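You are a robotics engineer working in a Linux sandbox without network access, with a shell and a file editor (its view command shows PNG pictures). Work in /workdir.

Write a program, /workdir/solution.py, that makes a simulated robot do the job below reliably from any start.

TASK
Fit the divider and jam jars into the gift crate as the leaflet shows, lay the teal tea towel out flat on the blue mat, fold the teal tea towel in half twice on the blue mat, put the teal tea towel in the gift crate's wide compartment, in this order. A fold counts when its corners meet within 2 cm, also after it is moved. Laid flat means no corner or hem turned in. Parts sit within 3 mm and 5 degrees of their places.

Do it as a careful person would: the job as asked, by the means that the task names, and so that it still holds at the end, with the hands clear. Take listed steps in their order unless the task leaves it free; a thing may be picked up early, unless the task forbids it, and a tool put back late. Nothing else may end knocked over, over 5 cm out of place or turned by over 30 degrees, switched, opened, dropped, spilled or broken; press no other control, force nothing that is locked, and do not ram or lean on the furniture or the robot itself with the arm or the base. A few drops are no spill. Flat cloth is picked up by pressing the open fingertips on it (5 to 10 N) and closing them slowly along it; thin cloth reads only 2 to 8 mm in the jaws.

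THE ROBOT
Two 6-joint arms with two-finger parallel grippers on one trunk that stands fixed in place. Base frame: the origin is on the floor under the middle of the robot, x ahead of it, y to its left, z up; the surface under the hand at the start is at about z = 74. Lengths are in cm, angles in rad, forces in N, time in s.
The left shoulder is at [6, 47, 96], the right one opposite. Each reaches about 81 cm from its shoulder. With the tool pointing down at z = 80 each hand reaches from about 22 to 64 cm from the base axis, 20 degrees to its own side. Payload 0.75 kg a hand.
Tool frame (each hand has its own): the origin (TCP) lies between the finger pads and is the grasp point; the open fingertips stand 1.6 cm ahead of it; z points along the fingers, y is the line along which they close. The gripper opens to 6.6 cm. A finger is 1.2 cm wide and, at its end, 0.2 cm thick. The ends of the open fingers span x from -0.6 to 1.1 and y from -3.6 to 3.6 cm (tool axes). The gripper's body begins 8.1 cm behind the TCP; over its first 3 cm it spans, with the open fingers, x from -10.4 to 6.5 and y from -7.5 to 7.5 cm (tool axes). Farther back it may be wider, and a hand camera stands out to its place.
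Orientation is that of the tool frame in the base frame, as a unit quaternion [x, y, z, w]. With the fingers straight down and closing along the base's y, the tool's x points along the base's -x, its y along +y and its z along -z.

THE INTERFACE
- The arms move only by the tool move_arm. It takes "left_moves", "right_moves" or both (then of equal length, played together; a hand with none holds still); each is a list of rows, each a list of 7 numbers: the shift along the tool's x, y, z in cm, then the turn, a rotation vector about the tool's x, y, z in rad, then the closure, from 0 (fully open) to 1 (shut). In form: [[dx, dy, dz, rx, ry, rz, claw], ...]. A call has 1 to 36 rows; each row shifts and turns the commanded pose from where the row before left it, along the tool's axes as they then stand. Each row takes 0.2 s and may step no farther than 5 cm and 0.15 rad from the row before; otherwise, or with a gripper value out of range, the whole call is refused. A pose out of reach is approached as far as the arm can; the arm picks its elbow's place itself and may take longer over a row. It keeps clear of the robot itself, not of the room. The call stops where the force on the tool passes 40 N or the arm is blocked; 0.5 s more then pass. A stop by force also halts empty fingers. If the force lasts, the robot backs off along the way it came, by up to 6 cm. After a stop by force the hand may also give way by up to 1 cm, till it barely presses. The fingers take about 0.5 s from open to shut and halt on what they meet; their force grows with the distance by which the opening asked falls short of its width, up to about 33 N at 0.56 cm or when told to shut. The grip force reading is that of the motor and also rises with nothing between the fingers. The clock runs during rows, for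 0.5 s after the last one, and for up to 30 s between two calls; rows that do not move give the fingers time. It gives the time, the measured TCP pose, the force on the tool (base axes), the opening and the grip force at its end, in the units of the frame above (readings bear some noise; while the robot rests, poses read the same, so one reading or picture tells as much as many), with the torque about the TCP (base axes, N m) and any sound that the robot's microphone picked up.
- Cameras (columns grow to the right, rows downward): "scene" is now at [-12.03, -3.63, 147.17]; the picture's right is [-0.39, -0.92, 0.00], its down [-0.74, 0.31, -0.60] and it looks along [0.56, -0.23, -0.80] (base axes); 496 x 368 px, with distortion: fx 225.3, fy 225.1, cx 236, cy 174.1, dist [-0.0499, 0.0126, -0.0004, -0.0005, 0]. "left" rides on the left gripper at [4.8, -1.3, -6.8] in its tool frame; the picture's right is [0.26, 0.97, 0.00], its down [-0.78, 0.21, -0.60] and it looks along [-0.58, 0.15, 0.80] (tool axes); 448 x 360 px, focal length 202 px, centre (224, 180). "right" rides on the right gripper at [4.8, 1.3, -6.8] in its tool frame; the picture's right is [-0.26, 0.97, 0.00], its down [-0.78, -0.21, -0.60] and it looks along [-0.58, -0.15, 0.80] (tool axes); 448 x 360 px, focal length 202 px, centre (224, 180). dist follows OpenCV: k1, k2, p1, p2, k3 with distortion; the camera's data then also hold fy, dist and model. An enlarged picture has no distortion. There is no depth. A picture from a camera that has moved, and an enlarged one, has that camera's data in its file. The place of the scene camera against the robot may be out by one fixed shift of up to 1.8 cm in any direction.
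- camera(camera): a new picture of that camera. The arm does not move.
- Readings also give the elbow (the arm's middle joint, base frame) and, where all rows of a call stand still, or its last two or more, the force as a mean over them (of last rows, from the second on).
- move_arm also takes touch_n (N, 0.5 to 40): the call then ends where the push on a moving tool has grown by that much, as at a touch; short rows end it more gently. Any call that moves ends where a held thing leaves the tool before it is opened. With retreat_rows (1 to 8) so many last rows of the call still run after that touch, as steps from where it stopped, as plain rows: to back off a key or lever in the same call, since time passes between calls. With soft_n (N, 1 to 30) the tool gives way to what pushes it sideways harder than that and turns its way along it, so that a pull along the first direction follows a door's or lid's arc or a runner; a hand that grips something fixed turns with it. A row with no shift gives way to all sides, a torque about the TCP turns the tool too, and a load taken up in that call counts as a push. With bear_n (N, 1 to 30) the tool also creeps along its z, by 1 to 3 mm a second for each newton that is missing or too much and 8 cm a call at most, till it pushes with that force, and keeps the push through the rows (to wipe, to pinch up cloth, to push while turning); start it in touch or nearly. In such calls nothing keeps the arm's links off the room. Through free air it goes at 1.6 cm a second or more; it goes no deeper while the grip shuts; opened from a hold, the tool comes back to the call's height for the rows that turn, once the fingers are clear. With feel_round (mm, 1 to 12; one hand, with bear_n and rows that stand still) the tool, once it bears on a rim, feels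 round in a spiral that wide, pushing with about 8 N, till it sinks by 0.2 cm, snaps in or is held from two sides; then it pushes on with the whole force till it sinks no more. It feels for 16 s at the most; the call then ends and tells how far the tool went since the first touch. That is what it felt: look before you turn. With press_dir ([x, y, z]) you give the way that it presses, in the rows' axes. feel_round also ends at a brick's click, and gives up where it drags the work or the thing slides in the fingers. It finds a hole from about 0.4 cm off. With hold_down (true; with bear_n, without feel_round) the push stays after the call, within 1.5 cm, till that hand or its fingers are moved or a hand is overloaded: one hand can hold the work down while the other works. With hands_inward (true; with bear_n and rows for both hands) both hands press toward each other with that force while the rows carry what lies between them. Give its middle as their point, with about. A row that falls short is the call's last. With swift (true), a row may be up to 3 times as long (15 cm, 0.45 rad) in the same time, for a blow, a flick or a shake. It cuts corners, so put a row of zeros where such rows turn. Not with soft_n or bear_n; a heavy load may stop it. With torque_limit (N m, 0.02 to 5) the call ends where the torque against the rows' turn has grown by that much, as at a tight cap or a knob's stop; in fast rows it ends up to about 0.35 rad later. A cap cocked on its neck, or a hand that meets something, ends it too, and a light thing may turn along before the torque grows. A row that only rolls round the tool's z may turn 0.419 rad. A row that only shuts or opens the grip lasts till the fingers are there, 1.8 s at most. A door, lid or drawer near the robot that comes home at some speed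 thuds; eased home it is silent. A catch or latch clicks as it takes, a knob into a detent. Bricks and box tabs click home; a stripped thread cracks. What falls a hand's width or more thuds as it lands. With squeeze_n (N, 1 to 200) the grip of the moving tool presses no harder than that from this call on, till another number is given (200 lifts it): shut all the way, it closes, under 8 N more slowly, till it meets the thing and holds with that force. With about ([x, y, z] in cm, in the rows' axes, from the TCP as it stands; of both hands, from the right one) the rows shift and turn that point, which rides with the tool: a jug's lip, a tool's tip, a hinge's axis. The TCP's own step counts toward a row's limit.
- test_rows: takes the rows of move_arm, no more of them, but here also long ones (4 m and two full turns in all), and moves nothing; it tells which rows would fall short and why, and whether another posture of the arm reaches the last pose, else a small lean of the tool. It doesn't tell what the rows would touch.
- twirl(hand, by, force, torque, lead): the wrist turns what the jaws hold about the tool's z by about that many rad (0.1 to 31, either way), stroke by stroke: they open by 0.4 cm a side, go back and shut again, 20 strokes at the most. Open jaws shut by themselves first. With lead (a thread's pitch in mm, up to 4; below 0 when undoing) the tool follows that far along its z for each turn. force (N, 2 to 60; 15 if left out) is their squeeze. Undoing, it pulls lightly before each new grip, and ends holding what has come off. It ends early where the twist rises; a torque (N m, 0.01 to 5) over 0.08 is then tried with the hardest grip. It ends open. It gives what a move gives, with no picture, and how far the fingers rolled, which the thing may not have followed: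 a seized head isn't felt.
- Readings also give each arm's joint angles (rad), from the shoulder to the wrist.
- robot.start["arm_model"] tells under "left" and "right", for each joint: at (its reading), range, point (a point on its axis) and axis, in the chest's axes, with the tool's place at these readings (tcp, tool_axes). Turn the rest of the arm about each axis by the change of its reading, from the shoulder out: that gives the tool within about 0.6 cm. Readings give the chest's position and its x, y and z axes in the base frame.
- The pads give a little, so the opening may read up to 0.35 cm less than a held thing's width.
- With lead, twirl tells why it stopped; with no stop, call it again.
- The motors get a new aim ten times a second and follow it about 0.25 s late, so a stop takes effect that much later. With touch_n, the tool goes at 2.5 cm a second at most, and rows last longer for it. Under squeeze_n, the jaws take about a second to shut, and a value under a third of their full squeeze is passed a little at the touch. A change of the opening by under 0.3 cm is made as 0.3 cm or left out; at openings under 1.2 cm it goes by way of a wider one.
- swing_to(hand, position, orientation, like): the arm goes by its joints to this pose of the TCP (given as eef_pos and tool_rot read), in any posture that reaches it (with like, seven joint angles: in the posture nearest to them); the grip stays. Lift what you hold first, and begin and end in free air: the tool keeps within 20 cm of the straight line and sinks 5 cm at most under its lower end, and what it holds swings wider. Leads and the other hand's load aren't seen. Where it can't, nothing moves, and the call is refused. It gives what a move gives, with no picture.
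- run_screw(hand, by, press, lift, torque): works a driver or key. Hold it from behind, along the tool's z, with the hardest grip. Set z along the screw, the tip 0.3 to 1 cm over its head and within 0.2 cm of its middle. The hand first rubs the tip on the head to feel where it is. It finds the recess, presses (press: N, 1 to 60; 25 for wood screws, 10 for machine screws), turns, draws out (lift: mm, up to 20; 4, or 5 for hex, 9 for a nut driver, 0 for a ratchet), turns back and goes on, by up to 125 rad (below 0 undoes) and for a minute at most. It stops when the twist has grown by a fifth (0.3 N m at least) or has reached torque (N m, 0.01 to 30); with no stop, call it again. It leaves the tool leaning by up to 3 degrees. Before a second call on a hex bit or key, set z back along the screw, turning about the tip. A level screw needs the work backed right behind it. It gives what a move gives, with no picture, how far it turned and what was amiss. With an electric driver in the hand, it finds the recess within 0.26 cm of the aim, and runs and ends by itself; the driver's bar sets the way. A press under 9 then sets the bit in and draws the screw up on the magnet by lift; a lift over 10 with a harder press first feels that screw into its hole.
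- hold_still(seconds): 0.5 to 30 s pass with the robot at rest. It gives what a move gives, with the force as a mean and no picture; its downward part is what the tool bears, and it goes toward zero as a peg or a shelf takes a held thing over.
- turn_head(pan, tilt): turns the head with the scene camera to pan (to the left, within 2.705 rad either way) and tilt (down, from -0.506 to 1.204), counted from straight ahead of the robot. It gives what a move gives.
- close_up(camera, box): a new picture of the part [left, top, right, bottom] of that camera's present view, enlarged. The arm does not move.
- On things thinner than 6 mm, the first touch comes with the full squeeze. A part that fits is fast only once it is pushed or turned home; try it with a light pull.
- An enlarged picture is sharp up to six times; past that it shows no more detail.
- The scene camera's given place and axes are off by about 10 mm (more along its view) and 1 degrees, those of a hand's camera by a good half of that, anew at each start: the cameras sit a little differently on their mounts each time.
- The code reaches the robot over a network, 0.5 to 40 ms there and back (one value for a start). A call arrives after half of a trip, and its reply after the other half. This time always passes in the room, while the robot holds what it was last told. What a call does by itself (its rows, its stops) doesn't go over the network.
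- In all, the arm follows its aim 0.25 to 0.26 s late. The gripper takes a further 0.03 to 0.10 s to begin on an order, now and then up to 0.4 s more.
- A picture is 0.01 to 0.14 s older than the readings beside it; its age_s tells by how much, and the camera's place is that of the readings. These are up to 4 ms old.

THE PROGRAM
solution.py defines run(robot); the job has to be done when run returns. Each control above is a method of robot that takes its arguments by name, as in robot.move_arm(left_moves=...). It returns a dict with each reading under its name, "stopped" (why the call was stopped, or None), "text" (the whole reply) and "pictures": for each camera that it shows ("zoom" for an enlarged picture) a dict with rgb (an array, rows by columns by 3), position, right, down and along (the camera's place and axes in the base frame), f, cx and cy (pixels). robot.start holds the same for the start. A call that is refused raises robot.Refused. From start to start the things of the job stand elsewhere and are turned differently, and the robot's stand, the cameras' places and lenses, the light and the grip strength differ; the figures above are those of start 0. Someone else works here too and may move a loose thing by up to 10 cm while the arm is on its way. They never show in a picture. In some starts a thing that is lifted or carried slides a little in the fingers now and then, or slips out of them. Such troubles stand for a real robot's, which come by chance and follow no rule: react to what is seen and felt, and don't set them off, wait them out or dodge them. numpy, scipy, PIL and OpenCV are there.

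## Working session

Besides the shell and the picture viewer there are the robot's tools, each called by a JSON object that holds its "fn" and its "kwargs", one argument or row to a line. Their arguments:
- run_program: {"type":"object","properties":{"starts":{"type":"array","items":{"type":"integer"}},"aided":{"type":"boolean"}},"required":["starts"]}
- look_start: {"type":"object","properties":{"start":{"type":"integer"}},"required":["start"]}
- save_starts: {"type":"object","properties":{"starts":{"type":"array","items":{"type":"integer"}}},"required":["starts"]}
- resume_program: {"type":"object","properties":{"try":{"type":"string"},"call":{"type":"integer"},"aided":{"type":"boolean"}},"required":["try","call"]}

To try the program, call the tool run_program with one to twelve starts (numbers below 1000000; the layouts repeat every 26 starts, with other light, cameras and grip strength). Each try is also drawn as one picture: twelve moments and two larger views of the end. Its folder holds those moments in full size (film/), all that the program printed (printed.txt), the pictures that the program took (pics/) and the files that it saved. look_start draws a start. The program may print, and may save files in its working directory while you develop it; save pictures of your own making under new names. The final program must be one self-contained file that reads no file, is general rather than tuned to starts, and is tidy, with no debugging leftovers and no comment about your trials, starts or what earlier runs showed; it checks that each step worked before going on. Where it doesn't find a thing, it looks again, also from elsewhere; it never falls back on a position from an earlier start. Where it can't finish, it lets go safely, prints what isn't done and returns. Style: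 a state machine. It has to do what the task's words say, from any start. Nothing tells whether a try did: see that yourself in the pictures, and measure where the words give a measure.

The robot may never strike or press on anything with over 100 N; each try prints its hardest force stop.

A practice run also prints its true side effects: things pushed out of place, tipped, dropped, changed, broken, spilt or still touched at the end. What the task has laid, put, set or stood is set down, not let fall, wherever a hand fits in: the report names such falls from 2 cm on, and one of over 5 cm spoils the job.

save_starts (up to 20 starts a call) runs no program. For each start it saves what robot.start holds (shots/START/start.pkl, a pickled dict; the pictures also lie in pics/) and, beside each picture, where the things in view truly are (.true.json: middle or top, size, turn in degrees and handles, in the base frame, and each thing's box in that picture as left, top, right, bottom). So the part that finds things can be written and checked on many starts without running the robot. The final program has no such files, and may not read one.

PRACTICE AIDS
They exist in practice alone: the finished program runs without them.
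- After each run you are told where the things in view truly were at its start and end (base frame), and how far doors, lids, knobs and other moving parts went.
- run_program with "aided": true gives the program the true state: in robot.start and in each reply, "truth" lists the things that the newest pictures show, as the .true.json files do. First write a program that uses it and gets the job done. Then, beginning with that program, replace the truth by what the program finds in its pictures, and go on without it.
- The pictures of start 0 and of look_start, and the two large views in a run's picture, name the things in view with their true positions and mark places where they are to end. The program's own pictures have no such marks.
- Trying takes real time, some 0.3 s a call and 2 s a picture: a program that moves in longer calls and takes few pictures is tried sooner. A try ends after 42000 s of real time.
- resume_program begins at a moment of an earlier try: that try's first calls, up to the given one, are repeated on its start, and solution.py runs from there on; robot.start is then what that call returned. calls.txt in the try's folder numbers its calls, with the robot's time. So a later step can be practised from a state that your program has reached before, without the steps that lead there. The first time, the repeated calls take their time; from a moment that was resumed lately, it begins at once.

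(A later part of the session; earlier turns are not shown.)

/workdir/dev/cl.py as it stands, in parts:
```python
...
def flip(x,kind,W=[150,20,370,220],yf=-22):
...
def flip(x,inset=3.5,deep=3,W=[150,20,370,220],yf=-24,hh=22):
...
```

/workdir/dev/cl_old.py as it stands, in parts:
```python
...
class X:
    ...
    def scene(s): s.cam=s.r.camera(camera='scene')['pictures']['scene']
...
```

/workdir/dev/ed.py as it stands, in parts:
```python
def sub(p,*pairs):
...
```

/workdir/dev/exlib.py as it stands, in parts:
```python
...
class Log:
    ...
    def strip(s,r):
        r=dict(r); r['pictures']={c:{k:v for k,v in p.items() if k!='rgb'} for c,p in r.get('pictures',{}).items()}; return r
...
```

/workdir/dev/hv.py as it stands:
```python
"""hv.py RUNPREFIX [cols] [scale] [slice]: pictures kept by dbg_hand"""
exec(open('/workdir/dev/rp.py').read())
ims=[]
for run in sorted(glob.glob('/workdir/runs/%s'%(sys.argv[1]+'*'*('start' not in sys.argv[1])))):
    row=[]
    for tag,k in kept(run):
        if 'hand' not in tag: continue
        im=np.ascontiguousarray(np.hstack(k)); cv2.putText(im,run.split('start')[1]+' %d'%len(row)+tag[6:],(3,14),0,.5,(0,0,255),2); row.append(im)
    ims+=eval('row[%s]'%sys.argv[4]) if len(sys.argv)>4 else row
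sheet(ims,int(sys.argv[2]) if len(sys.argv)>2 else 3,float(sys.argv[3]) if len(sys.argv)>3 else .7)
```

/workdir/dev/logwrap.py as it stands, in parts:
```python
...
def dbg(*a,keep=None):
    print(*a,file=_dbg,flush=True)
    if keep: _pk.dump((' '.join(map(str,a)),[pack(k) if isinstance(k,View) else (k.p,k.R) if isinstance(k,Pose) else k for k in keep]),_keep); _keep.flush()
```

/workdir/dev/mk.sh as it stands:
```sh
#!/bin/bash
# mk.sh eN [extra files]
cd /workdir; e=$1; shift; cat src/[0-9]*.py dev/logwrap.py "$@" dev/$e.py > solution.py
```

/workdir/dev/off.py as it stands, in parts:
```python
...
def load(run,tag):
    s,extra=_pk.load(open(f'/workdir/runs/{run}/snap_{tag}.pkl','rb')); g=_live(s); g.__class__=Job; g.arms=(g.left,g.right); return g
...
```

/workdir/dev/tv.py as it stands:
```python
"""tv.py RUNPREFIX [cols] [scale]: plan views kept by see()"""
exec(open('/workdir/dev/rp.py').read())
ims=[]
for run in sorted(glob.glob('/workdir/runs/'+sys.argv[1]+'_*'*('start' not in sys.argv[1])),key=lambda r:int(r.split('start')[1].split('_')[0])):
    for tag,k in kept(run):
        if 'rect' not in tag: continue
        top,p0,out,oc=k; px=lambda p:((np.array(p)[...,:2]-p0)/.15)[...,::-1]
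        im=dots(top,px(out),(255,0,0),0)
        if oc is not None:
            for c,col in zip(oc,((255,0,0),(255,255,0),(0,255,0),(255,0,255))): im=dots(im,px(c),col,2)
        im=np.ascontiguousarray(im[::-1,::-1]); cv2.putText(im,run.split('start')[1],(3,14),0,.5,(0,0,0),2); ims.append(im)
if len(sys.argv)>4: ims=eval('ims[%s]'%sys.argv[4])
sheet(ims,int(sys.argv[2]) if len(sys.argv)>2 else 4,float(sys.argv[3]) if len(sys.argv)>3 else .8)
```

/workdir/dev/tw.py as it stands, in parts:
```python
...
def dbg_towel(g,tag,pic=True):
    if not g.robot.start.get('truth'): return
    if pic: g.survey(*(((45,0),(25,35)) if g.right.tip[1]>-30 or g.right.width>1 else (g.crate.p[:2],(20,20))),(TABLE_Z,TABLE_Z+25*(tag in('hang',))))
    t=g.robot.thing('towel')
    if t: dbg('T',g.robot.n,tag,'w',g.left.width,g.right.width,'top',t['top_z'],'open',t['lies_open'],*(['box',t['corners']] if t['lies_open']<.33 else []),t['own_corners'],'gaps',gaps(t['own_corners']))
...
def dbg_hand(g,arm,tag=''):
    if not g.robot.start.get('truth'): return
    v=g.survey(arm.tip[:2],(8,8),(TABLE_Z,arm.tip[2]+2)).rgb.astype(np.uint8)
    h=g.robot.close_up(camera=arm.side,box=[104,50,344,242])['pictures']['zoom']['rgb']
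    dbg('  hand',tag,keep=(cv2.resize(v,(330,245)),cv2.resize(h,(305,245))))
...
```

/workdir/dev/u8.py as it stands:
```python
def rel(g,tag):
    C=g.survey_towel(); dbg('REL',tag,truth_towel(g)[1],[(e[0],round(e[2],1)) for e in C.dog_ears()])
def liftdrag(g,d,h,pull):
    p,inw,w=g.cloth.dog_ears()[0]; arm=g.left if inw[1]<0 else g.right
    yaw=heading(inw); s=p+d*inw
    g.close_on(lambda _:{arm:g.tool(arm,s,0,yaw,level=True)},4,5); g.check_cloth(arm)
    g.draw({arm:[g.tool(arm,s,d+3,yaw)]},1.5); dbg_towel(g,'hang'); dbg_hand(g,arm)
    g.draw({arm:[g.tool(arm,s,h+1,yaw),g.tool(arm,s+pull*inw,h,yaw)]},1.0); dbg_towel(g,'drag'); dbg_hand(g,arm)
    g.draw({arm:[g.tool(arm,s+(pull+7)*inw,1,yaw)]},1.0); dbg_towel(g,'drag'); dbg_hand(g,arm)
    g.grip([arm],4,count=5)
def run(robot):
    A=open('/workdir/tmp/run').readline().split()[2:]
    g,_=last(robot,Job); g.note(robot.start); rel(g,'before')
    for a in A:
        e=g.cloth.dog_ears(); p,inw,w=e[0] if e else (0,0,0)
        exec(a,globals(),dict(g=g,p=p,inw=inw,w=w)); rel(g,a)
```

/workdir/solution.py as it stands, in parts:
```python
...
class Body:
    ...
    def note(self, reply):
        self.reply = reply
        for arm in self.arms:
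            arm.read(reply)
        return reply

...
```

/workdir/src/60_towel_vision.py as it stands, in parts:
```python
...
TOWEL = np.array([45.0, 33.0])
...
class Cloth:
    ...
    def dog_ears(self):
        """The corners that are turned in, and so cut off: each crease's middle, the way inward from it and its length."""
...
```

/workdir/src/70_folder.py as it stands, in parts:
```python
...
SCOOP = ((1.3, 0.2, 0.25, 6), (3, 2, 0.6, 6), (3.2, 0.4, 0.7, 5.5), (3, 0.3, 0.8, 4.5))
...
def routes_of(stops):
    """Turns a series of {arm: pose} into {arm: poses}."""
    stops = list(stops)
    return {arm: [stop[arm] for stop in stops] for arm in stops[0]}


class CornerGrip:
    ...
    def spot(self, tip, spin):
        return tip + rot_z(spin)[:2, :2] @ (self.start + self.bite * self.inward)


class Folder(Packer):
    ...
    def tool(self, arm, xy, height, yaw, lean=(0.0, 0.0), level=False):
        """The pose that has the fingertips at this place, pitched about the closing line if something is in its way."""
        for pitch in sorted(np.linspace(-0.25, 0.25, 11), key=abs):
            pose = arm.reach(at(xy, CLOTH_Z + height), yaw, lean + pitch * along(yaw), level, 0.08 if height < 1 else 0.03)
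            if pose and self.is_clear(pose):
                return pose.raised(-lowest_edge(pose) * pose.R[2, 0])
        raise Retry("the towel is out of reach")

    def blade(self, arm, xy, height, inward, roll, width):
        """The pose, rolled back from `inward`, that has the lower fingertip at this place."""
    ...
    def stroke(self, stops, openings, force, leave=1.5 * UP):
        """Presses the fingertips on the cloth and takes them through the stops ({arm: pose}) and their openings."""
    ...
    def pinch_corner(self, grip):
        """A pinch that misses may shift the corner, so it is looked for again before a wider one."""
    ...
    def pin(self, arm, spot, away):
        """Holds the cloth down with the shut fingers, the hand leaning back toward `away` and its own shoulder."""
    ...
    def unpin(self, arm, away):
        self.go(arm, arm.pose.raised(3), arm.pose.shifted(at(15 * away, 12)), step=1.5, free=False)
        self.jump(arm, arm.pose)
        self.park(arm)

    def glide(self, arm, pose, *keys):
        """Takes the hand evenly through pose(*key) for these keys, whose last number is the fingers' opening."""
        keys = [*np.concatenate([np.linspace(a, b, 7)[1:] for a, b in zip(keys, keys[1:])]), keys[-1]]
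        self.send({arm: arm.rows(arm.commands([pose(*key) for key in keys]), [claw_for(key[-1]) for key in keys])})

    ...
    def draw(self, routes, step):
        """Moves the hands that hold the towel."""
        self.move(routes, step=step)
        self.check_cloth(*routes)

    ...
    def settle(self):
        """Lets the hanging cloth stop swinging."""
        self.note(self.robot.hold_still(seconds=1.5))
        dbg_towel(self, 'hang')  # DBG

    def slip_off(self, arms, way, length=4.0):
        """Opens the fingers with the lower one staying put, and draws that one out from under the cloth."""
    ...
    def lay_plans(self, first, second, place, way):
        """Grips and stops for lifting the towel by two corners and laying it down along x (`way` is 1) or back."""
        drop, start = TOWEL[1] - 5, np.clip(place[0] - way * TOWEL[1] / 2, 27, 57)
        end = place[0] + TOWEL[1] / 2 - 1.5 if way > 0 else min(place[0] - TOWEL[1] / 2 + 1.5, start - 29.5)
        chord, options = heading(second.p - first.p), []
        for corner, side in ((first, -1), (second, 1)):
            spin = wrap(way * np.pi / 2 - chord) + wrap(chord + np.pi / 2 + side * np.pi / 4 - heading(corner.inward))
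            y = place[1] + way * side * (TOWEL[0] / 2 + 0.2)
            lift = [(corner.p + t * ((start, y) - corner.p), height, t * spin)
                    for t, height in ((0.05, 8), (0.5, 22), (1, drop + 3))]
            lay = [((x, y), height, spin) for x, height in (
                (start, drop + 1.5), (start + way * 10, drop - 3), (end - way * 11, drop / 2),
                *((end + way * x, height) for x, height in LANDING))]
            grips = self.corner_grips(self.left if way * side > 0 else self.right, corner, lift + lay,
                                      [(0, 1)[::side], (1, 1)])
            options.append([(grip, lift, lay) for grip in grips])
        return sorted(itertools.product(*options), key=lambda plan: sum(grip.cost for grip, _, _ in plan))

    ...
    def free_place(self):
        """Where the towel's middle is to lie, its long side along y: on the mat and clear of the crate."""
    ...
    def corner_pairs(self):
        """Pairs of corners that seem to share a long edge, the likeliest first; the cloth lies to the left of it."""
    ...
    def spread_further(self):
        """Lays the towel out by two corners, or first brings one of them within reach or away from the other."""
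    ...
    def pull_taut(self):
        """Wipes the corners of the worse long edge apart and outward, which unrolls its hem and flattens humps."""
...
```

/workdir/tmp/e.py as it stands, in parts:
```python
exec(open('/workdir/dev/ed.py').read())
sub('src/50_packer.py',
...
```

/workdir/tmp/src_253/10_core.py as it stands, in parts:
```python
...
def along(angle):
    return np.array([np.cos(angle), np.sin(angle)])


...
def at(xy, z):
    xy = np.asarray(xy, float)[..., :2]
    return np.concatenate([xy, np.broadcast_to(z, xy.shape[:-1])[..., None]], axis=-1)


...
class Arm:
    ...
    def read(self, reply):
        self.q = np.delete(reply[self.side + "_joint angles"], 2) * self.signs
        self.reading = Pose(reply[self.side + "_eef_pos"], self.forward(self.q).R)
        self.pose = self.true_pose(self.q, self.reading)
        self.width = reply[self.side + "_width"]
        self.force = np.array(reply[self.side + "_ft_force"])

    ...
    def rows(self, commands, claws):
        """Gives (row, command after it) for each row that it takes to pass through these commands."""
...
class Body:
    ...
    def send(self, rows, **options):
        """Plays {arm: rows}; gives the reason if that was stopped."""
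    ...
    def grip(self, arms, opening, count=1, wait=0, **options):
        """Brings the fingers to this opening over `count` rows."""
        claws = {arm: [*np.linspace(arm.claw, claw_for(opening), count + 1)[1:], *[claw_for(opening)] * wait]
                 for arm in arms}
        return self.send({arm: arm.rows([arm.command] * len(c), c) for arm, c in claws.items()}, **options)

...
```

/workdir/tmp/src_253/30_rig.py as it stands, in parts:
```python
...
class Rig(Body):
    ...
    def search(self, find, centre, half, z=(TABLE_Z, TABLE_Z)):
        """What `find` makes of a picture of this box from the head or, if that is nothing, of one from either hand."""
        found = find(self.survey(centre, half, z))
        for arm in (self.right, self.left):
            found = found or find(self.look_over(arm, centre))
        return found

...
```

{"fn": "resume_program", "kwargs": {
  "try": "253_start69",
  "call": 249,
  "aided": true
}}

```text
start 69: the program ran to its end; ended at 362 s after 13 calls; force stops 0; side effects: none; picture: runs/256_start69/film.png
truly, at the start (base frame, cm): crate divider middle [43.0, -48.0, 77.0], turned -90.0 degrees; strawberry jam jar middle [47.5, -59.8, 78.0], turned -90.0 degrees; quince jam jar middle [51.8, -53.3, 78.0], turned -90.0 degrees; gooseberry jam jar middle [38.5, -59.8, 78.0], turned -90.0 degrees; rhubarb jam jar middle [34.2, -53.3, 78.0], turned -90.0 degrees; blackberry jam jar middle [43.0, -53.3, 78.0], turned -90.0 degrees; teal tea towel middle [42.7, 16.1, 75.4], its own corners [[50.3, -0.6, 74.1], [63.0, 10.9, 74.1], [23.4, 18.5, 74.1], [29.5, 7.2, 74.1]], 37% lying open; blue mat top [45.0, -7.0, 74.0], turned -90.0 degrees; gift crate's wide compartment top [43.0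, -54.1, 74.6], turned -90.0 degrees; gift crate middle [43.0, -50.5, 76.1], turned -90.0 degrees
truly, at the end (base frame, cm): crate divider middle [42.7, -42.7, 77.0], turned -90.0 degrees; strawberry jam jar middle [32.3, -39.2, 78.0], turned -88.0 degrees; quince jam jar middle [37.5, -39.1, 78.0], turned -90.0 degrees; gooseberry jam jar middle [42.8, -39.1, 78.0], turned -90.0 degrees; rhubarb jam jar middle [48.0, -39.1, 78.0], turned -90.0 degrees; blackberry jam jar middle [53.5, -39.0, 78.0], turned -89.0 degrees; teal tea towel middle [46.6, -7.3, 74.3], its own corners [[62.1, 16.7, 74.2], [38.9, 8.1, 74.1], [28.9, -28.1, 74.1], [62.0, -28.6, 74.2]], 84% lying open; blue mat top [45.0, -7.0, 74.0], turned -90.0 degrees; gift crate's wide compartment top [42.9, -53.8, 74.6], turned -90.0 degrees; gift crate middle [42.9, -50.2, 76.1], turned -90.0 degrees
```

```bash
cd /workdir; grep -hE "^(REL|T .* (hang|drag))" runs/25[456]_start69/dbg.txt | sed 's/box \[\[[^]]*\], \[[^]]*\], \[[^]]*\], \[[^]]*\]\]//' | cut -c1-200
```

```text
REL before [32.7 13.4 74.1] [(array([30.77, 14.77]), np.float64(6.3))]
T 19 hang w 0.29 0.24 top 106.7 open 0.11  [[23.4, 18.0, 104.3], [25.6, 16.8, 78.0], [22.5, -27.1, 76.2], [24.2, -27.3, 103.2]] gaps []
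REL g.spread_further() [31.8 14.4 74.1] [(array([29.81, 15.58]), np.float64(6.3))]
REL before [32.7 13.4 74.1] [(array([30.76, 14.8 ]), np.float64(6.1))]
T 12 hang w 0.15 5.54 top 84.9 open 0.83 [[55.1, 18.8, 74.2], [34.7, 9.2, 76.9], [27.9, -25.2, 74.1], [61.2, -26.2, 74.2]] gaps []
T 16 drag w 0.16 5.54 top 78.9 open 0.79 [[55.0, 18.8, 74.2], [38.3, 7.5, 74.1], [27.9, -25.2, 74.1], [61.2, -26.2, 74.2]] gaps []
T 20 drag w 0.15 5.54 top 76.9 open 0.71 [[53.2, 17.9, 74.2], [41.5, 4.4, 74.1], [27.8, -25.1, 74.1], [61.2, -26.2, 74.2]] gaps []
REL liftdrag(g,7,4,6) [41.8  2.8 74.1] [(array([45.63, 13.46]), np.float64(6.7))]
REL before [32.7 13.4 74.1] [(array([30.76, 14.8 ]), np.float64(6.1))]
REL g.wipe({g.left:(p+9*inw,9*inw)},27) [38.9  8.1 74.1] [(array([37.05,  8.28]), np.float64(6.4))]
```

```bash
cd /workdir; cat dev/crop.py; python3 dev/hv.py 255_start69 2 0.9 1:
```

```text
# crop.py RUN x,y,z half call... : crops of the run's pictures round a point
import sys,json,glob,cv2,numpy as np
run,p,h=sys.argv[1],np.array(eval(sys.argv[2]),float),float(sys.argv[3]); ims=[]
import pickle
L=[]; h_=open(f'/workdir/runs/{run}/log.pkl','rb')
try:
    while 1: L.append(pickle.load(h_))
except EOFError: pass
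P=sorted(glob.glob(f'/workdir/runs/{run}/pics/*.png'),key=lambda f:int(f.split('/')[-1].split('_')[0])); I=[i for i,l in enumerate(L) if l[0] in('camera','close_up')]; P=dict(zip(I[::-1],P[::-1]))
for c in sys.argv[4:]:
    for f in [P[int(c)]]:
        j=json.load(open(f[:-3]+'json')); im=cv2.imread(f); d=p-j['position']; z=d@j['along']
        u,v,r=j['cx']+j['f']*(d@j['right'])/z,j['cy']+j['f']*(d@j['down'])/z,j['f']*h/z
        o=cv2.warpAffine(im,np.array([[130/r,0,130-u*130/r],[0,130/r,130-v*130/r]]),(260,260),flags=cv2.INTER_CUBIC); cv2.putText(o,c,(3,14),0,.5,(0,0,255),1); ims.append(o)
cv2.imwrite('/workdir/tmp/m.png',np.hstack(ims))
```

View /workdir/tmp/m.png

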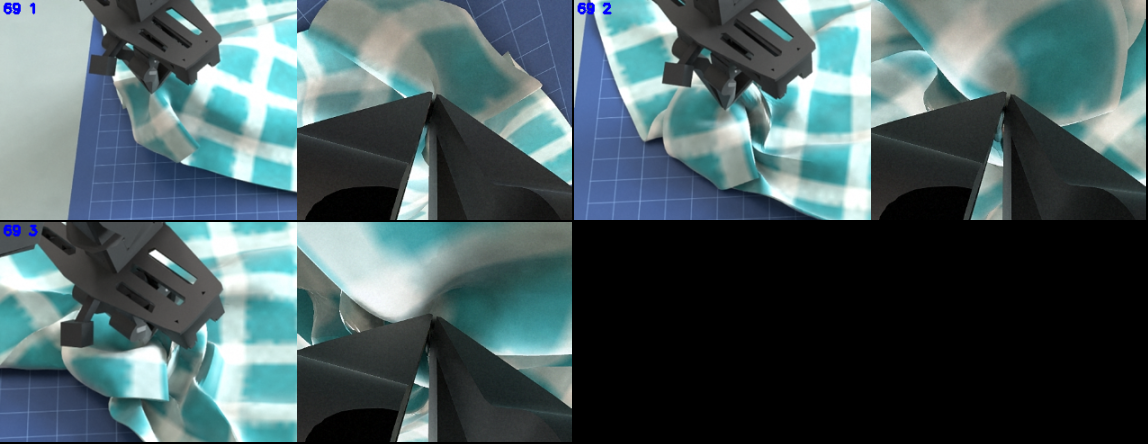

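```bash
cd /workdir; cat > dev/tk.py <<'E'
import glob,re,sys,numpy as np
n=0;rows=[]
for f in sorted(glob.glob('runs/*/dbg.txt')):
    r=int(f.split('/')[1].split('_')[0])
    if r<int(sys.argv[1]): continue
    L=open(f).read().split('\n'); st=None; hang=None; first=True
    for l in L:
        if l.startswith('STATE'): st=l.split()[1]
        m=re.search(r'(\[\[[^\]]*\](, \[[^\]]*\]){3}\]) gaps',l)
        if not m: continue
        c=np.array(eval(m.group(1)))
        if ' hang ' in l and st in('spread',None): hang=c
        elif ' see ' in l and hang is not None:
            o=np.argsort(hang[:,2]); 
            if hang[o[2],2]>98 and hang[o[2],0]<35 and float(re.search(r'open (\S+)',l).group(1))>.85:
                for b in o[:2]:
                    t=min(o[2:],key=lambda k:abs(hang[k,1]-hang[b,1])); d=np.linalg.norm(c[b]-c[t])
                    rows.append((f.split('/')[1].replace('_start','/'),hang[b,0],hang[b,2],round(d,1),c[b,0],c[t,0]))
                break
            hang=None
A=np.array([r[1:] for r in rows]); print(len(rows)//2,np.percentile(A,[5,25,50,75,95],axis=0).round(1).tolist())
for r in rows:
    if r[3]<31 or r[1]>25.3 or len(rows)<14: print(*r)
E
python3 dev/tk.py 200
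```

```text
59 [[21.1, 76.4, 31.2, 26.7, 59.9], [22.6, 76.6, 33.2, 28.4, 61.7], [23.3, 76.8, 33.3, 28.7, 62.0], [24.1, 77.1, 33.5, 29.0, 62.3], [25.6, 78.0, 33.6, 30.1, 62.6]]
204/15 22.2 78.9 29.7 32.2 61.8
210/1 26.0 77.1 31.9 30.3 62.2
215/31 25.7 76.8 33.6 28.2 61.8
220/15 24.1 78.1 29.5 30.8 60.0
238/40 25.6 76.8 33.6 28.3 61.9
238/43 25.4 77.1 33.3 29.0 62.3
238/51 22.6 77.1 29.3 26.8 56.1
249/54 25.6 76.9 33.3 28.4 61.7
249/61 26.3 77.6 26.8 28.5 55.3
253/69 27.2 77.4 30.1 32.7 62.6
253/70 25.5 77.2 33.5 28.5 62.0
254/69 25.6 78.0 30.2 31.8 61.8
```

```bash
cd /workdir; grep -n "squeeze" src/*.py | cut -c1-170; python3 - <<'E'
s=open('dev/u8.py').read()
s=s.replace("def run(robot):","""def strip(g,sq,pinf=8,deep=3.0):
    p,inw,w=g.cloth.dog_ears()[0]; arm,helper=g.arms if inw[1]<0 else g.arms[::-1]
    pose=lambda d,h,r,wd:g.blade(arm,p+d*inw,h,inw,r,wd)
    g.stroke([{arm:pose(d,0,.25,6)} for d in np.linspace(-1.8,1,9)],[6]*9,2,at(.3*inw,.2)); dbg_towel(g,'drag')
    g.glide(arm,pose,*SCOOP); dbg_hand(g,arm); dbg_towel(g,'drag')
    g.send({arm:arm.rows([arm.command],[arm.claw])},squeeze_n=sq)
    shut=(deep,.6,.8,0); g.glide(arm,pose,SCOOP[-1],shut); g.grip([arm],0,wait=6); dbg_hand(g,arm); dbg_towel(g,'drag')
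    _p=g.press; g.press=lambda a,f,*r,**k:_p(a,pinf,*r,**k); g.pin(helper,p+11*inw,inw); g.press=_p
    a=shut
    for d in (0,-3,-6,-9):
        b=(d,.6,.8,0); g.glide(arm,pose,a,b); a=b; dbg_hand(g,arm); dbg_towel(g,'drag')
    g.send({arm:arm.rows([arm.command],[.5])},squeeze_n=200); g.unpin(helper,inw)
def run(robot):""")
open('dev/u8.py','w').write(s)
E
bash dev/mk.sh u8 dev/tw.py; cat > tmp/run <<'E'
253_start69 249 strip(g,2)
E
cat > dev/r8.sh <<'E'
grep -hE "^(REL|STOP|T .* (hang|drag))" /workdir/runs/$1_*/dbg.txt | sed 's/box \[\[[^]]*\], \[[^]]*\], \[[^]]*\], \[[^]]*\]\]//' | cut -c1-110; tail -n 4 /workdir/runs/$1_*/printed.txt
E
```

```text
(no output)
```

{"fn": "resume_program", "kwargs": {
  "try": "253_start69",
  "call": 249,
  "aided": true
}}

```text
start 69: the program crashed; ended at 354 s after 11 calls; force stops 0; side effects: jc towel is still touched; picture: runs/257_start69/film.png
truly, at the start (base frame, cm): crate divider middle [43.0, -48.0, 77.0], turned -90.0 degrees; strawberry jam jar middle [47.5, -59.8, 78.0], turned -90.0 degrees; quince jam jar middle [51.8, -53.3, 78.0], turned -90.0 degrees; gooseberry jam jar middle [38.5, -59.8, 78.0], turned -90.0 degrees; rhubarb jam jar middle [34.2, -53.3, 78.0], turned -90.0 degrees; blackberry jam jar middle [43.0, -53.3, 78.0], turned -90.0 degrees; teal tea towel middle [42.7, 16.1, 75.4], its own corners [[50.3, -0.6, 74.1], [63.0, 10.9, 74.1], [23.4, 18.5, 74.1], [29.5, 7.2, 74.1]], 37% lying open; blue mat top [45.0, -7.0, 74.0], turned -90.0 degrees; gift crate's wide compartment top [43.0, -54.1, 74.6], turned -90.0 degrees; gift crate middle [43.0, -50.5, 76.1], turned -90.0 degrees
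truly, at the end (base frame, cm): crate divider middle [42.7, -42.7, 77.0], turned -90.0 degrees; strawberry jam jar middle [32.3, -39.2, 78.0], turned -88.0 degrees; quince jam jar middle [37.5, -39.1, 78.0], turned -90.0 degrees; gooseberry jam jar middle [42.8, -39.1, 78.0], turned -90.0 degrees; rhubarb jam jar middle [48.0, -39.1, 78.0], turned -90.0 degrees; blackberry jam jar middle [53.5, -39.0, 78.0], turned -89.0 degrees; teal tea towel middle [45.5, -6.0, 74.1], its own corners [[62.6, 16.7, 74.2], [33.8, 11.9, 74.1], [28.9, -28.1, 74.1], [62.0, -28.6, 74.2]], 97% lying open; blue mat top [45.0, -7.0, 74.0], turned -90.0 degrees; gift crate's wide compartment top [42.9, -53.8, 74.6], turned -90.0 degrees; gift crate middle [42.9, -50.2, 76.1], turned -90.0 degrees
Traceback (most recent call last):
  File "solution.py", line 2589, in run
    exec(a,globals(),dict(g=g,p=p,inw=inw,w=w)); rel(g,a)
    ~~~~^^^^^^^^^^^^^^^^^^^^^^^^^^^^^^^^^^^^^^^
  File "<string>", line 1, in <module>
  File "solution.py", line 2576, in strip
    g.glide(arm,pose,*SCOOP); dbg_hand(g,arm); dbg_towel(g,'drag')
    ~~~~~~~^^^^^^^^^^^^^^^^^
  File "solution.py", line 1912, in glide
    self.send({arm: arm.rows(arm.commands([pose(*key) for key in keys]), [claw_for(key[-1]) for key in keys])})
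                                           ~~~~^^^^^^
  File "solution.py", line 2574, in <lambda>
    pose=lambda d,h,r,wd:g.blade(arm,p+d*inw,h,inw,r,wd)
                         ~~~~~~~^^^^^^^^^^^^^^^^^^^^^^^^
  File "solution.py", line 1805, in blade
    raise Retry("the towel is out of reach")
<run_path>.Retry: the towel is out of reach
```

```bash
cd /workdir; bash dev/r8.sh 257; python3 dev/hv.py 257_start69 2 0.8
```

```text
REL before [32.7 13.4 74.1] [(array([30.76, 14.8 ]), np.float64(6.1))]
T 11 drag w 6.04 5.54 top 75.4 open 0.97 [[62.6, 16.7, 74.2], [33.8, 11.9, 74.1], [28.9, -28.1, 74.1], [62.0, 
                         ~~~~~~~^^^^^^^^^^^^^^^^^^^^^^^^
  File "solution.py", line 1805, in blade
    raise Retry("the towel is out of reach")
<run_path>.Retry: the towel is out of reach
```

View /workdir/tmp/m.png

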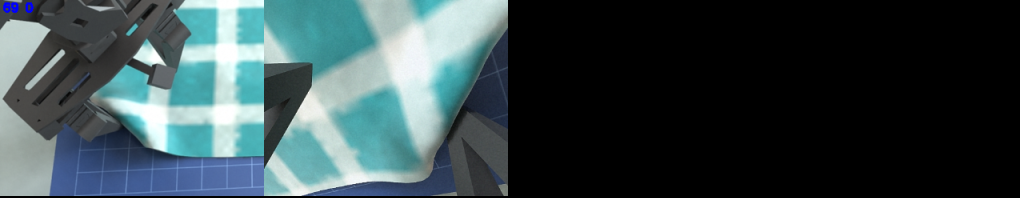

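```bash
cd /workdir; python3 - <<'E'
s=open('dev/u8.py').read()
s=s.replace("def run(robot):","""def flip(g,h=3,trail=.3,end=28.5):
    _,first,second=g.corner_pairs()[0]; plan=g.lay_plans(first,second,g.free_place(),1)[0]
    for grip,_,_ in plan: g.pinch_corner(grip)
    def hands(x,z,tr): return {grip.arm:g.tool(grip.arm,(x,grip.spot(lay[0][0],lay[0][2])[1]),z,grip.yaw+lay[0][2],np.array([tr,0])) for grip,_,lay in plan}
    g.draw(routes_of([hands(58,8,0),hands(52,22,0),hands(54,31,0),hands(58,31,0)]),2.5); g.settle()
    g.draw(routes_of([hands(58,29.5,0),hands(48,25,0),hands(end+10,14,trail/2),hands(end,h,trail)]),1.5); dbg_towel(g,'drag'); [dbg_hand(g,a) for a in g.arms]
    g.slip_off(g.arms,-along(0)); [dbg_hand(g,a) for a in g.arms]
def run(robot):""")
open('dev/u8.py','w').write(s)
E
bash dev/mk.sh u8 dev/tw.py; cat > tmp/run <<'E'
253_start69 249 flip(g) g.pull_taut() g.pull_taut() g.pull_taut()
E
grep -n -A12 "def is_clear" src/30_rig.py src/50_packer.py | cut -c1-200; grep -n "^PLATE\|^HAND_BODY\|^DECK" src/*.py
```

```text
src/50_packer.py:156:    def is_clear(self, pose):
src/50_packer.py-157-        """Whether the gripper's body stays off the trunk, the crate with its jars, and the leaflet behind the mat."""
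src/50_packer.py-158-        body = pose(HAND_BODY)
src/50_packer.py-159-        x, y, height = (self.crate.inv()(body)).T
src/50_packer.py-160-        crate_top = np.select([np.abs(x - POCKETS[0, 0]) < LID_RADIUS + 1, np.abs(x - SLOT_X) < 2],
src/50_packer.py-161-                              [LID_TOP, DIVIDER_TOP], CRATE_RIM)
src/50_packer.py-162-        for lid in self.lids.values():
src/50_packer.py-163-            crate_top[np.hypot(x - lid.p[0], y - lid.p[1]) < LID_RADIUS + 1] = LID_TOP
src/50_packer.py-164-        return not np.any((body[:, 0] < TRUNK_FRONT + 1) & (body[:, 2] < TRUNK_TOP + 0.8)
src/50_packer.py-165-                          | (body[:, 0] > LEAFLET_FRONT + 0.4 * height) & (body[:, 1] < 21)
src/50_packer.py-166-                          | (np.abs(x) < CRATE_HALF[0] + 1) & (np.abs(y) < CRATE_HALF[1] + 1) & (height < crate_top + 0.8))
src/50_packer.py-167-
src/50_packer.py-168-    def grasp_for(self, places, turns):
src/30_rig.py:7:HAND_BODY = np.array([[x, side * y, z] for side in (-1, -0.5, 0, 0.5, 1) for x, y, z in (
```

{"fn": "resume_program", "kwargs": {
  "try": "253_start69",
  "call": 249,
  "aided": true
}}

```text
start 69: the program crashed; ended at 374 s after 19 calls; force stops 0; side effects: jc towel is still touched; picture: runs/258_start69/film.png
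truly, at the start (base frame, cm): crate divider middle [43.0, -48.0, 77.0], turned -90.0 degrees; strawberry jam jar middle [47.5, -59.8, 78.0], turned -90.0 degrees; quince jam jar middle [51.8, -53.3, 78.0], turned -90.0 degrees; gooseberry jam jar middle [38.5, -59.8, 78.0], turned -90.0 degrees; rhubarb jam jar middle [34.2, -53.3, 78.0], turned -90.0 degrees; blackberry jam jar middle [43.0, -53.3, 78.0], turned -90.0 degrees; teal tea towel middle [42.7, 16.1, 75.4], its own corners [[50.3, -0.6, 74.1], [63.0, 10.9, 74.1], [23.4, 18.5, 74.1], [29.5, 7.2, 74.1]], 37% lying open; blue mat top [45.0, -7.0, 74.0], turned -90.0 degrees; gift crate's wide compartment top [43.0, -54.1, 74.6], turned -90.0 degrees; gift crate middle [43.0, -50.5, 76.1], turned -90.0 degrees
truly, at the end (base frame, cm): crate divider middle [42.7, -42.7, 77.0], turned -90.0 degrees; strawberry jam jar middle [32.3, -39.2, 78.0], turned -88.0 degrees; quince jam jar middle [37.5, -39.1, 78.0], turned -90.0 degrees; gooseberry jam jar middle [42.8, -39.1, 78.0], turned -90.0 degrees; rhubarb jam jar middle [48.0, -39.1, 78.0], turned -90.0 degrees; blackberry jam jar middle [53.5, -39.0, 78.0], turned -89.0 degrees; teal tea towel middle [58.1, -4.6, 92.0], its own corners [[59.9, 18.1, 104.4], [60.0, 16.6, 78.1], [58.5, -27.1, 76.4], [59.7, -27.0, 104.1]], 11% lying open; blue mat top [45.0, -7.0, 74.0], turned -90.0 degrees; gift crate's wide compartment top [42.9, -53.8, 74.6], turned -90.0 degrees; jam gift leaflet middle [77.0, -20.5, 87.3], turned -79.0 degrees; gift crate middle [42.9, -50.2, 76.1], turned -90.0 degrees
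Traceback (most recent call last):
  File "solution.py", line 2596, in run
    exec(a,globals(),dict(g=g,p=p,inw=inw,w=w)); rel(g,a)
    ~~~~^^^^^^^^^^^^^^^^^^^^^^^^^^^^^^^^^^^^^^^
  File "<string>", line 1, in <module>
  File "solution.py", line 2589, in flip
    g.draw(routes_of([hands(58,29.5,0),hands(48,25,0),hands(end+10,14,trail/2),hands(end,h,trail)]),1.5); dbg_towel(g,'drag'); [dbg_hand(g,a) for a in g.arms]
                                                                               ~~~~~^^^^^^^^^^^^^
  File "solution.py", line 2587, in hands
    def hands(x,z,tr): return {grip.arm:g.tool(grip.arm,(x,grip.spot(lay[0][0],lay[0][2])[1]),z,grip.yaw+lay[0][2],np.array([tr,0])) for grip,_,lay in plan}
                                        ~~~~~~^^^^^^^^^^^^^^^^^^^^^^^^^^^^^^^^^^^^^^^^^^^^^^^^^^^^^^^^^^^^^^^^^^^^^^^^^^^^^^^^^^^^^^
  File "solution.py", line 1794, in tool
    raise Retry("the towel is out of reach")
<run_path>.Retry: the towel is out of reach
```

```bash
cd /workdir; bash dev/r8.sh 258; python3 dev/tv.py 258_start69 5 0.7; cp tmp/m.png tmp/a.png; python3 dev/hv.py 258_start69 2 0.8 2:6; python3 -c "
import cv2,numpy as np
a,b=cv2.imread('tmp/a.png'),cv2.imread('tmp/m.png'); w=max(a.shape[1],b.shape[1]); cv2.imwrite('tmp/m.png',np.vstack([np.pad(x,((0,0),(0,w-x.shape[1]),(0,0))) for x in (a,b)]))"
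```

```text
REL before [32.7 13.4 74.1] [(array([30.76, 14.8 ]), np.float64(6.1))]
T 19 hang w 0.24 0.26 top 106.7 open 0.11  [[59.9, 18.1, 104.4], [60.0, 16.6, 78.1], [58.5, -27.1, 76.4], [59.
                                        ~~~~~~^^^^^^^^^^^^^^^^^^^^^^^^^^^^^^^^^^^^^^^^^^^^^^^^^^^^^^^^^^^^^^^^^^^^^^^^^^^^^^^^^^^^^^
  File "solution.py", line 1794, in tool
    raise Retry("the towel is out of reach")
<run_path>.Retry: the towel is out of reachTraceback (most recent call last):
  File "/workdir/dev/hv.py", line 10, in <module>
    sheet(ims,int(sys.argv[2]) if len(sys.argv)>2 else 3,float(sys.argv[3]) if len(sys.argv)>3 else .7)
    ~~~~~^^^^^^^^^^^^^^^^^^^^^^^^^^^^^^^^^^^^^^^^^^^^^^^^^^^^^^^^^^^^^^^^^^^^^^^^^^^^^^^^^^^^^^^^^^^^^^
  File "<string>", line 31, in sheet
ValueError: max() iterable argument is empty
```

View /workdir/tmp/m.png

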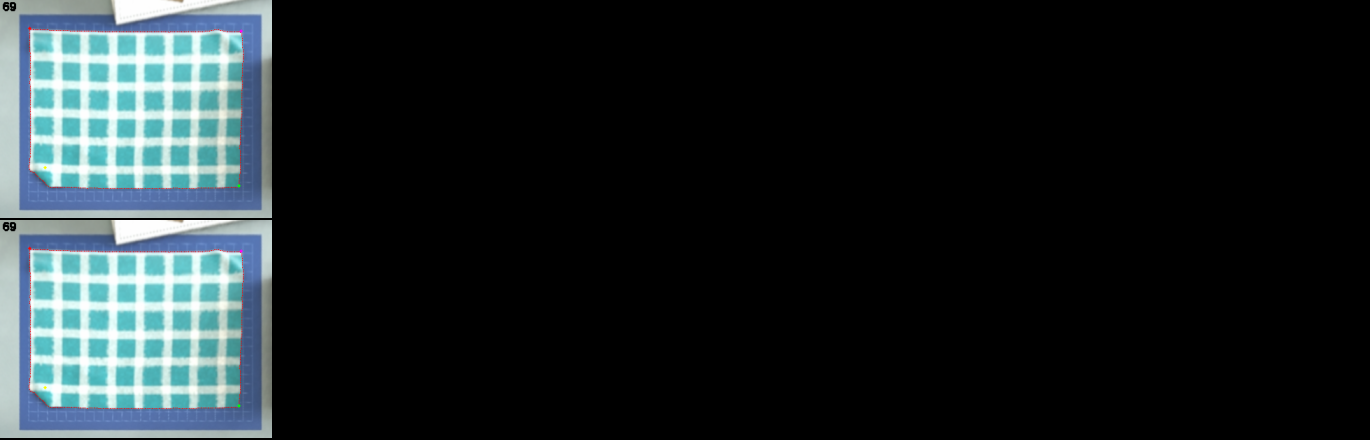

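```bash
cd /workdir; cat > tmp/run <<'E'
253_start69 249 flip(g,3,0,29) g.pull_taut() g.pull_taut() g.pull_taut()
E
cat > dev/both.sh <<'E'
cd /workdir; python3 dev/tv.py $1 5 0.6 $3; cp tmp/m.png tmp/a.png; python3 dev/hv.py $1 2 0.8 $2; python3 -c "
import cv2,numpy as np
a,b=cv2.imread('tmp/a.png'),cv2.imread('tmp/m.png'); w=max(a.shape[1],b.shape[1]); cv2.imwrite('tmp/m.png',np.vstack([np.pad(x,((0,0),(0,w-x.shape[1]),(0,0))) for x in (a,b)]))"
E
```

```text
(no output)
```

{"fn": "resume_program", "kwargs": {
  "try": "253_start69",
  "call": 249,
  "aided": true
}}

```text
start 69: the program ran to its end; ended at 452 s after 75 calls; force stops 0; side effects: none; picture: runs/259_start69/film.png
truly, at the start (base frame, cm): crate divider middle [43.0, -48.0, 77.0], turned -90.0 degrees; strawberry jam jar middle [47.5, -59.8, 78.0], turned -90.0 degrees; quince jam jar middle [51.8, -53.3, 78.0], turned -90.0 degrees; gooseberry jam jar middle [38.5, -59.8, 78.0], turned -90.0 degrees; rhubarb jam jar middle [34.2, -53.3, 78.0], turned -90.0 degrees; blackberry jam jar middle [43.0, -53.3, 78.0], turned -90.0 degrees; teal tea towel middle [42.7, 16.1, 75.4], its own corners [[50.3, -0.6, 74.1], [63.0, 10.9, 74.1], [23.4, 18.5, 74.1], [29.5, 7.2, 74.1]], 37% lying open; blue mat top [45.0, -7.0, 74.0], turned -90.0 degrees; gift crate's wide compartment top [43.0, -54.1, 74.6], turned -90.0 degrees; gift crate middle [43.0, -50.5, 76.1], turned -90.0 degrees
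truly, at the end (base frame, cm): crate divider middle [42.7, -42.7, 77.0], turned -90.0 degrees; strawberry jam jar middle [32.3, -39.2, 78.0], turned -88.0 degrees; quince jam jar middle [37.5, -39.1, 78.0], turned -90.0 degrees; gooseberry jam jar middle [42.8, -39.1, 78.0], turned -90.0 degrees; rhubarb jam jar middle [48.0, -39.1, 78.0], turned -90.0 degrees; blackberry jam jar middle [53.5, -39.0, 78.0], turned -89.0 degrees; teal tea towel middle [45.1, -6.1, 74.2], its own corners [[36.3, 16.5, 74.3], [60.1, 16.8, 75.6], [61.5, -28.6, 74.1], [37.3, -28.1, 74.3]], 87% lying open; blue mat top [45.0, -7.0, 74.0], turned -90.0 degrees; gift crate's wide compartment top [42.9, -53.8, 74.6], turned -90.0 degrees; gift crate middle [42.9, -50.2, 76.1], turned -90.0 degrees
```

```bash
cd /workdir; bash dev/r8.sh 259; bash dev/both.sh 259_start69 2:6
```

```text
REL before [32.7 13.4 74.1] [(array([30.76, 14.8 ]), np.float64(6.1))]
T 19 hang w 0.23 0.23 top 106.5 open 0.12  [[58.5, 18.0, 105.1], [60.1, 16.5, 78.0], [58.5, -27.3, 76.3], [59.
T 21 drag w 0.23 0.23 top 79.0 open 0.83 [[30.1, 18.0, 77.6], [54.3, 16.6, 76.4], [56.1, -27.0, 74.1], [31.2, 
REL flip(g,3,0,29) [54.3 16.6 76.4] []
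REL g.pull_taut() [49.3 16.2 76.4] []
REL g.pull_taut() [55.9 16.9 75.6] []
REL g.pull_taut() [60.1 16.8 75.6] []
```

View /workdir/tmp/m.png

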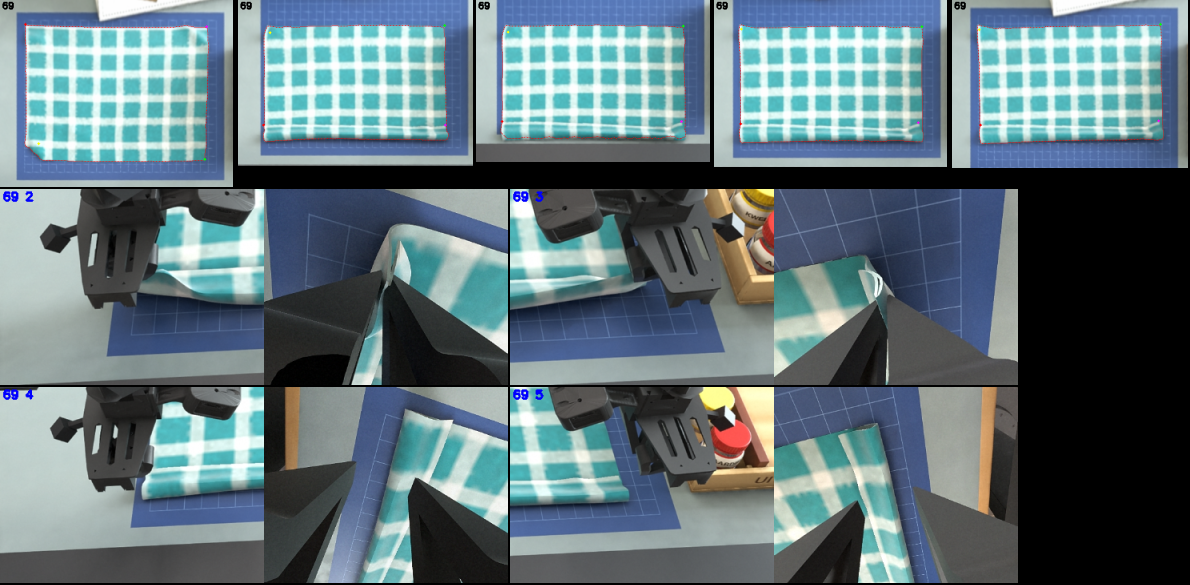

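```bash
cd /workdir; grep -n "TRUNK_FRONT" src/*.py | head -1; python3 - <<'E'
exec(open('/workdir/dev/ed.py').read())
sub('src/70_folder.py',("np.clip(place[0] - way * TOWEL[1] / 2, 27, 57)","24 if way > 0 else 57"),
("(start, drop + 1.5), (start + way * 10, drop - 3), (end - way * 11, drop / 2),","(start, drop), (start + way * 14, drop - 2.5), (end - way * 11, drop / 2),"))
E
bash dev/mk.sh u8 dev/tw.py; cat > tmp/run <<'E'
253_start69 217 g.spread_further()
E
grep -h " hang " runs/253_start69/dbg.txt | head -1 | cut -c1-300; python3 - <<'E'
import glob,json
s=set()
for f in glob.glob('/workdir/shots/*/pics/*scene.true.json')[:60]:
    j=json.load(open(f)); j=j if isinstance(j,list) else j.get('things',j)
    for t in j:
        if t['name']=='blue mat': s.add(tuple((t.get('top') or t.get('centre'))[:2]))
print(sorted(s))
E
```

```text
src/30_rig.py:9:TRUNK_FRONT, TRUNK_TOP = 18.3, 83.5
T 233 hang w 0.2 0.23 top 106.4 open 0.2 box [[27.2, 16.4, 77.4], [23.3, 17.4, 104.3], [21.1, -26.8, 76.6], [25.6, -24.0, 103.3]] [[24.2, 17.2, 103.2], [27.2, 16.4, 77.4], [21.1, -26.8, 76.6], [25.6, -24.0, 103.3]] gaps []
[(40.0, -7.0), (40.0, -2.0), (45.0, -7.0), (45.0, 3.0)]
```

{"fn": "resume_program", "kwargs": {
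  "try": "259_start69",
  "call": 217,
  "aided": true
}}

```text
start 69: the program ran to its end; ended at 345 s after 36 calls; force stops 0; side effects: none; picture: runs/260_start69/film.png
truly, at the start (base frame, cm): crate divider middle [43.0, -48.0, 77.0], turned -90.0 degrees; strawberry jam jar middle [47.5, -59.8, 78.0], turned -90.0 degrees; quince jam jar middle [51.8, -53.3, 78.0], turned -90.0 degrees; gooseberry jam jar middle [38.5, -59.8, 78.0], turned -90.0 degrees; rhubarb jam jar middle [34.2, -53.3, 78.0], turned -90.0 degrees; blackberry jam jar middle [43.0, -53.3, 78.0], turned -90.0 degrees; teal tea towel middle [42.7, 16.1, 75.4], its own corners [[50.3, -0.6, 74.1], [63.0, 10.9, 74.1], [23.4, 18.5, 74.1], [29.5, 7.2, 74.1]], 37% lying open; blue mat top [45.0, -7.0, 74.0], turned -90.0 degrees; gift crate's wide compartment top [43.0, -54.1, 74.6], turned -90.0 degrees; gift crate middle [43.0, -50.5, 76.1], turned -90.0 degrees
truly, at the end (base frame, cm): crate divider middle [42.7, -42.7, 77.0], turned -90.0 degrees; strawberry jam jar middle [32.3, -39.2, 78.0], turned -88.0 degrees; quince jam jar middle [37.5, -39.1, 78.0], turned -90.0 degrees; gooseberry jam jar middle [42.8, -39.1, 78.0], turned -90.0 degrees; rhubarb jam jar middle [48.0, -39.1, 78.0], turned -90.0 degrees; blackberry jam jar middle [53.5, -39.0, 78.0], turned -89.0 degrees; teal tea towel middle [45.6, -5.1, 74.1], its own corners [[62.9, 17.5, 74.1], [29.5, 17.7, 74.1], [28.8, -27.1, 74.1], [62.1, -27.8, 74.2]], 99% lying open; blue mat top [45.0, -7.0, 74.0], turned -90.0 degrees; gift crate's wide compartment top [42.9, -53.8, 74.6], turned -90.0 degrees; gift crate middle [42.9, -50.2, 76.1], turned -90.0 degrees
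```

```bash
cd /workdir; bash dev/r8.sh 260; grep -E "edges|laid" runs/260_*/dbg.txt | cut -c1-200
```

```text
REL before [63.  10.9 74.1] [(array([63.13, 15.33]), np.float64(6.7)), (array([26.81,  4.64]), np.float64(6.4)
T 19 hang w 0.2 0.23 top 106.3 open 0.14  [[19.8, 17.9, 103.0], [19.7, 18.0, 77.0], [17.4, -26.1, 76.0], [22.0
REL g.spread_further() [29.5 17.7 74.1] []
  edges [ 6.4 16.8] [42.4 35.4] 8.9
T 22 laid w 0.21 0.23 top 76.6 open 0.93 [[57.1, 18.2, 74.1], [27.9, 18.6, 74.1], [27.3, -26.3, 74.1], [58.3, -24.3, 74.1]] gaps []
  edges [33.2 33.2] [45.1 44.4] 0.5
```

```bash
cd /workdir; python3 - <<'E'
s=open('dev/u8.py').read()
s=s.replace("def run(robot):","""def watch(g):
    def settle():
        for _ in range(9): g.note(g.robot.hold_still(seconds=.5)); dbg_towel(g,'hang')
    g.settle=settle; g.spread_further()
def run(robot):""")
open('dev/u8.py','w').write(s)
E
bash dev/mk.sh u8 dev/tw.py; sed -i 's/24 if way > 0 else 57/28.5 if way > 0 else 57/' solution.py; cat > tmp/run <<'E'
253_start69 217 watch(g)
E
```

```text
(no output)
```

{"fn": "resume_program", "kwargs": {
  "try": "259_start69",
  "call": 217,
  "aided": true
}}

```text
start 69: the program ran to its end; ended at 351 s after 51 calls; force stops 0; side effects: none; picture: runs/261_start69/film.png
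truly, at the start (base frame, cm): crate divider middle [43.0, -48.0, 77.0], turned -90.0 degrees; strawberry jam jar middle [47.5, -59.8, 78.0], turned -90.0 degrees; quince jam jar middle [51.8, -53.3, 78.0], turned -90.0 degrees; gooseberry jam jar middle [38.5, -59.8, 78.0], turned -90.0 degrees; rhubarb jam jar middle [34.2, -53.3, 78.0], turned -90.0 degrees; blackberry jam jar middle [43.0, -53.3, 78.0], turned -90.0 degrees; teal tea towel middle [42.7, 16.1, 75.4], its own corners [[50.3, -0.6, 74.1], [63.0, 10.9, 74.1], [23.4, 18.5, 74.1], [29.5, 7.2, 74.1]], 37% lying open; blue mat top [45.0, -7.0, 74.0], turned -90.0 degrees; gift crate's wide compartment top [43.0, -54.1, 74.6], turned -90.0 degrees; gift crate middle [43.0, -50.5, 76.1], turned -90.0 degrees
truly, at the end (base frame, cm): crate divider middle [42.7, -42.7, 77.0], turned -90.0 degrees; strawberry jam jar middle [32.3, -39.2, 78.0], turned -88.0 degrees; quince jam jar middle [37.5, -39.1, 78.0], turned -90.0 degrees; gooseberry jam jar middle [42.8, -39.1, 78.0], turned -90.0 degrees; rhubarb jam jar middle [48.0, -39.1, 78.0], turned -90.0 degrees; blackberry jam jar middle [53.5, -39.0, 78.0], turned -89.0 degrees; teal tea towel middle [45.0, -4.7, 74.1], its own corners [[62.7, 17.2, 74.1], [29.4, 18.5, 74.1], [27.9, -26.4, 74.1], [60.7, -28.1, 74.4]], 99% lying open; blue mat top [45.0, -7.0, 74.0], turned -90.0 degrees; gift crate's wide compartment top [42.9, -53.8, 74.6], turned -90.0 degrees; gift crate middle [42.9, -50.2, 76.1], turned -90.0 degrees
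```

```bash
cd /workdir; sed -i 's/-c1-110/-c1-135/' dev/r8.sh; bash dev/r8.sh 261; grep -E "edges|laid" runs/261_*/dbg.txt | cut -c1-200
```

```text
REL before [63.  10.9 74.1] [(array([62.98, 15.46]), np.float64(7.0)), (array([26.77,  4.69]), np.float64(6.6))]
T 19 hang w 0.2 0.24 top 106.3 open 0.14  [[24.6, 17.8, 103.3], [25.6, 17.2, 77.0], [21.4, -26.3, 76.3], [25.0, -24.4, 104.3]] gaps []
T 21 hang w 0.2 0.24 top 106.3 open 0.14  [[24.6, 17.8, 103.3], [25.3, 17.3, 77.0], [21.7, -26.4, 76.3], [25.0, -24.4, 104.3]] gaps []
T 23 hang w 0.2 0.24 top 106.3 open 0.14  [[24.6, 17.8, 103.3], [24.7, 17.5, 77.0], [21.5, -26.4, 76.3], [25.0, -24.4, 104.3]] gaps []
T 25 hang w 0.2 0.24 top 106.3 open 0.14  [[24.6, 17.8, 103.3], [25.1, 17.3, 77.0], [21.6, -26.3, 76.3], [25.0, -24.4, 104.3]] gaps []
T 27 hang w 0.2 0.24 top 106.3 open 0.14  [[24.6, 17.8, 103.3], [25.3, 17.2, 77.0], [21.6, -26.4, 76.3], [25.0, -24.4, 104.3]] gaps []
T 29 hang w 0.2 0.24 top 106.3 open 0.14  [[24.6, 17.8, 103.3], [25.1, 17.2, 77.0], [21.6, -26.3, 76.3], [25.0, -24.4, 104.3]] gaps []
T 31 hang w 0.2 0.24 top 106.3 open 0.14  [[24.6, 17.8, 103.3], [25.1, 17.3, 77.0], [21.6, -26.3, 76.3], [25.0, -24.4, 104.3]] gaps []
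T 33 hang w 0.2 0.24 top 106.3 open 0.14  [[24.6, 17.8, 103.3], [25.2, 17.3, 77.0], [21.6, -26.4, 76.3], [25.0, -24.4, 104.3]] gaps []
T 35 hang w 0.2 0.24 top 106.3 open 0.14  [[24.6, 17.8, 103.3], [25.1, 17.3, 77.0], [21.6, -26.4, 76.3], [25.0, -24.4, 104.3]] gaps []
REL watch(g) [29.4 18.5 74.1] []
  edges [ 6.5 16.7] [42.3 35.4] 8.9
T 37 laid w 0.2 0.24 top 76.8 open 0.89 [[56.9, 17.3, 74.1], [29.0, 18.6, 74.1], [28.2, -26.5, 74.1], [56.7, -24.3, 74.1]] gaps []
  edges [32.7 33.2] [45.3 44.8] 0.6
```

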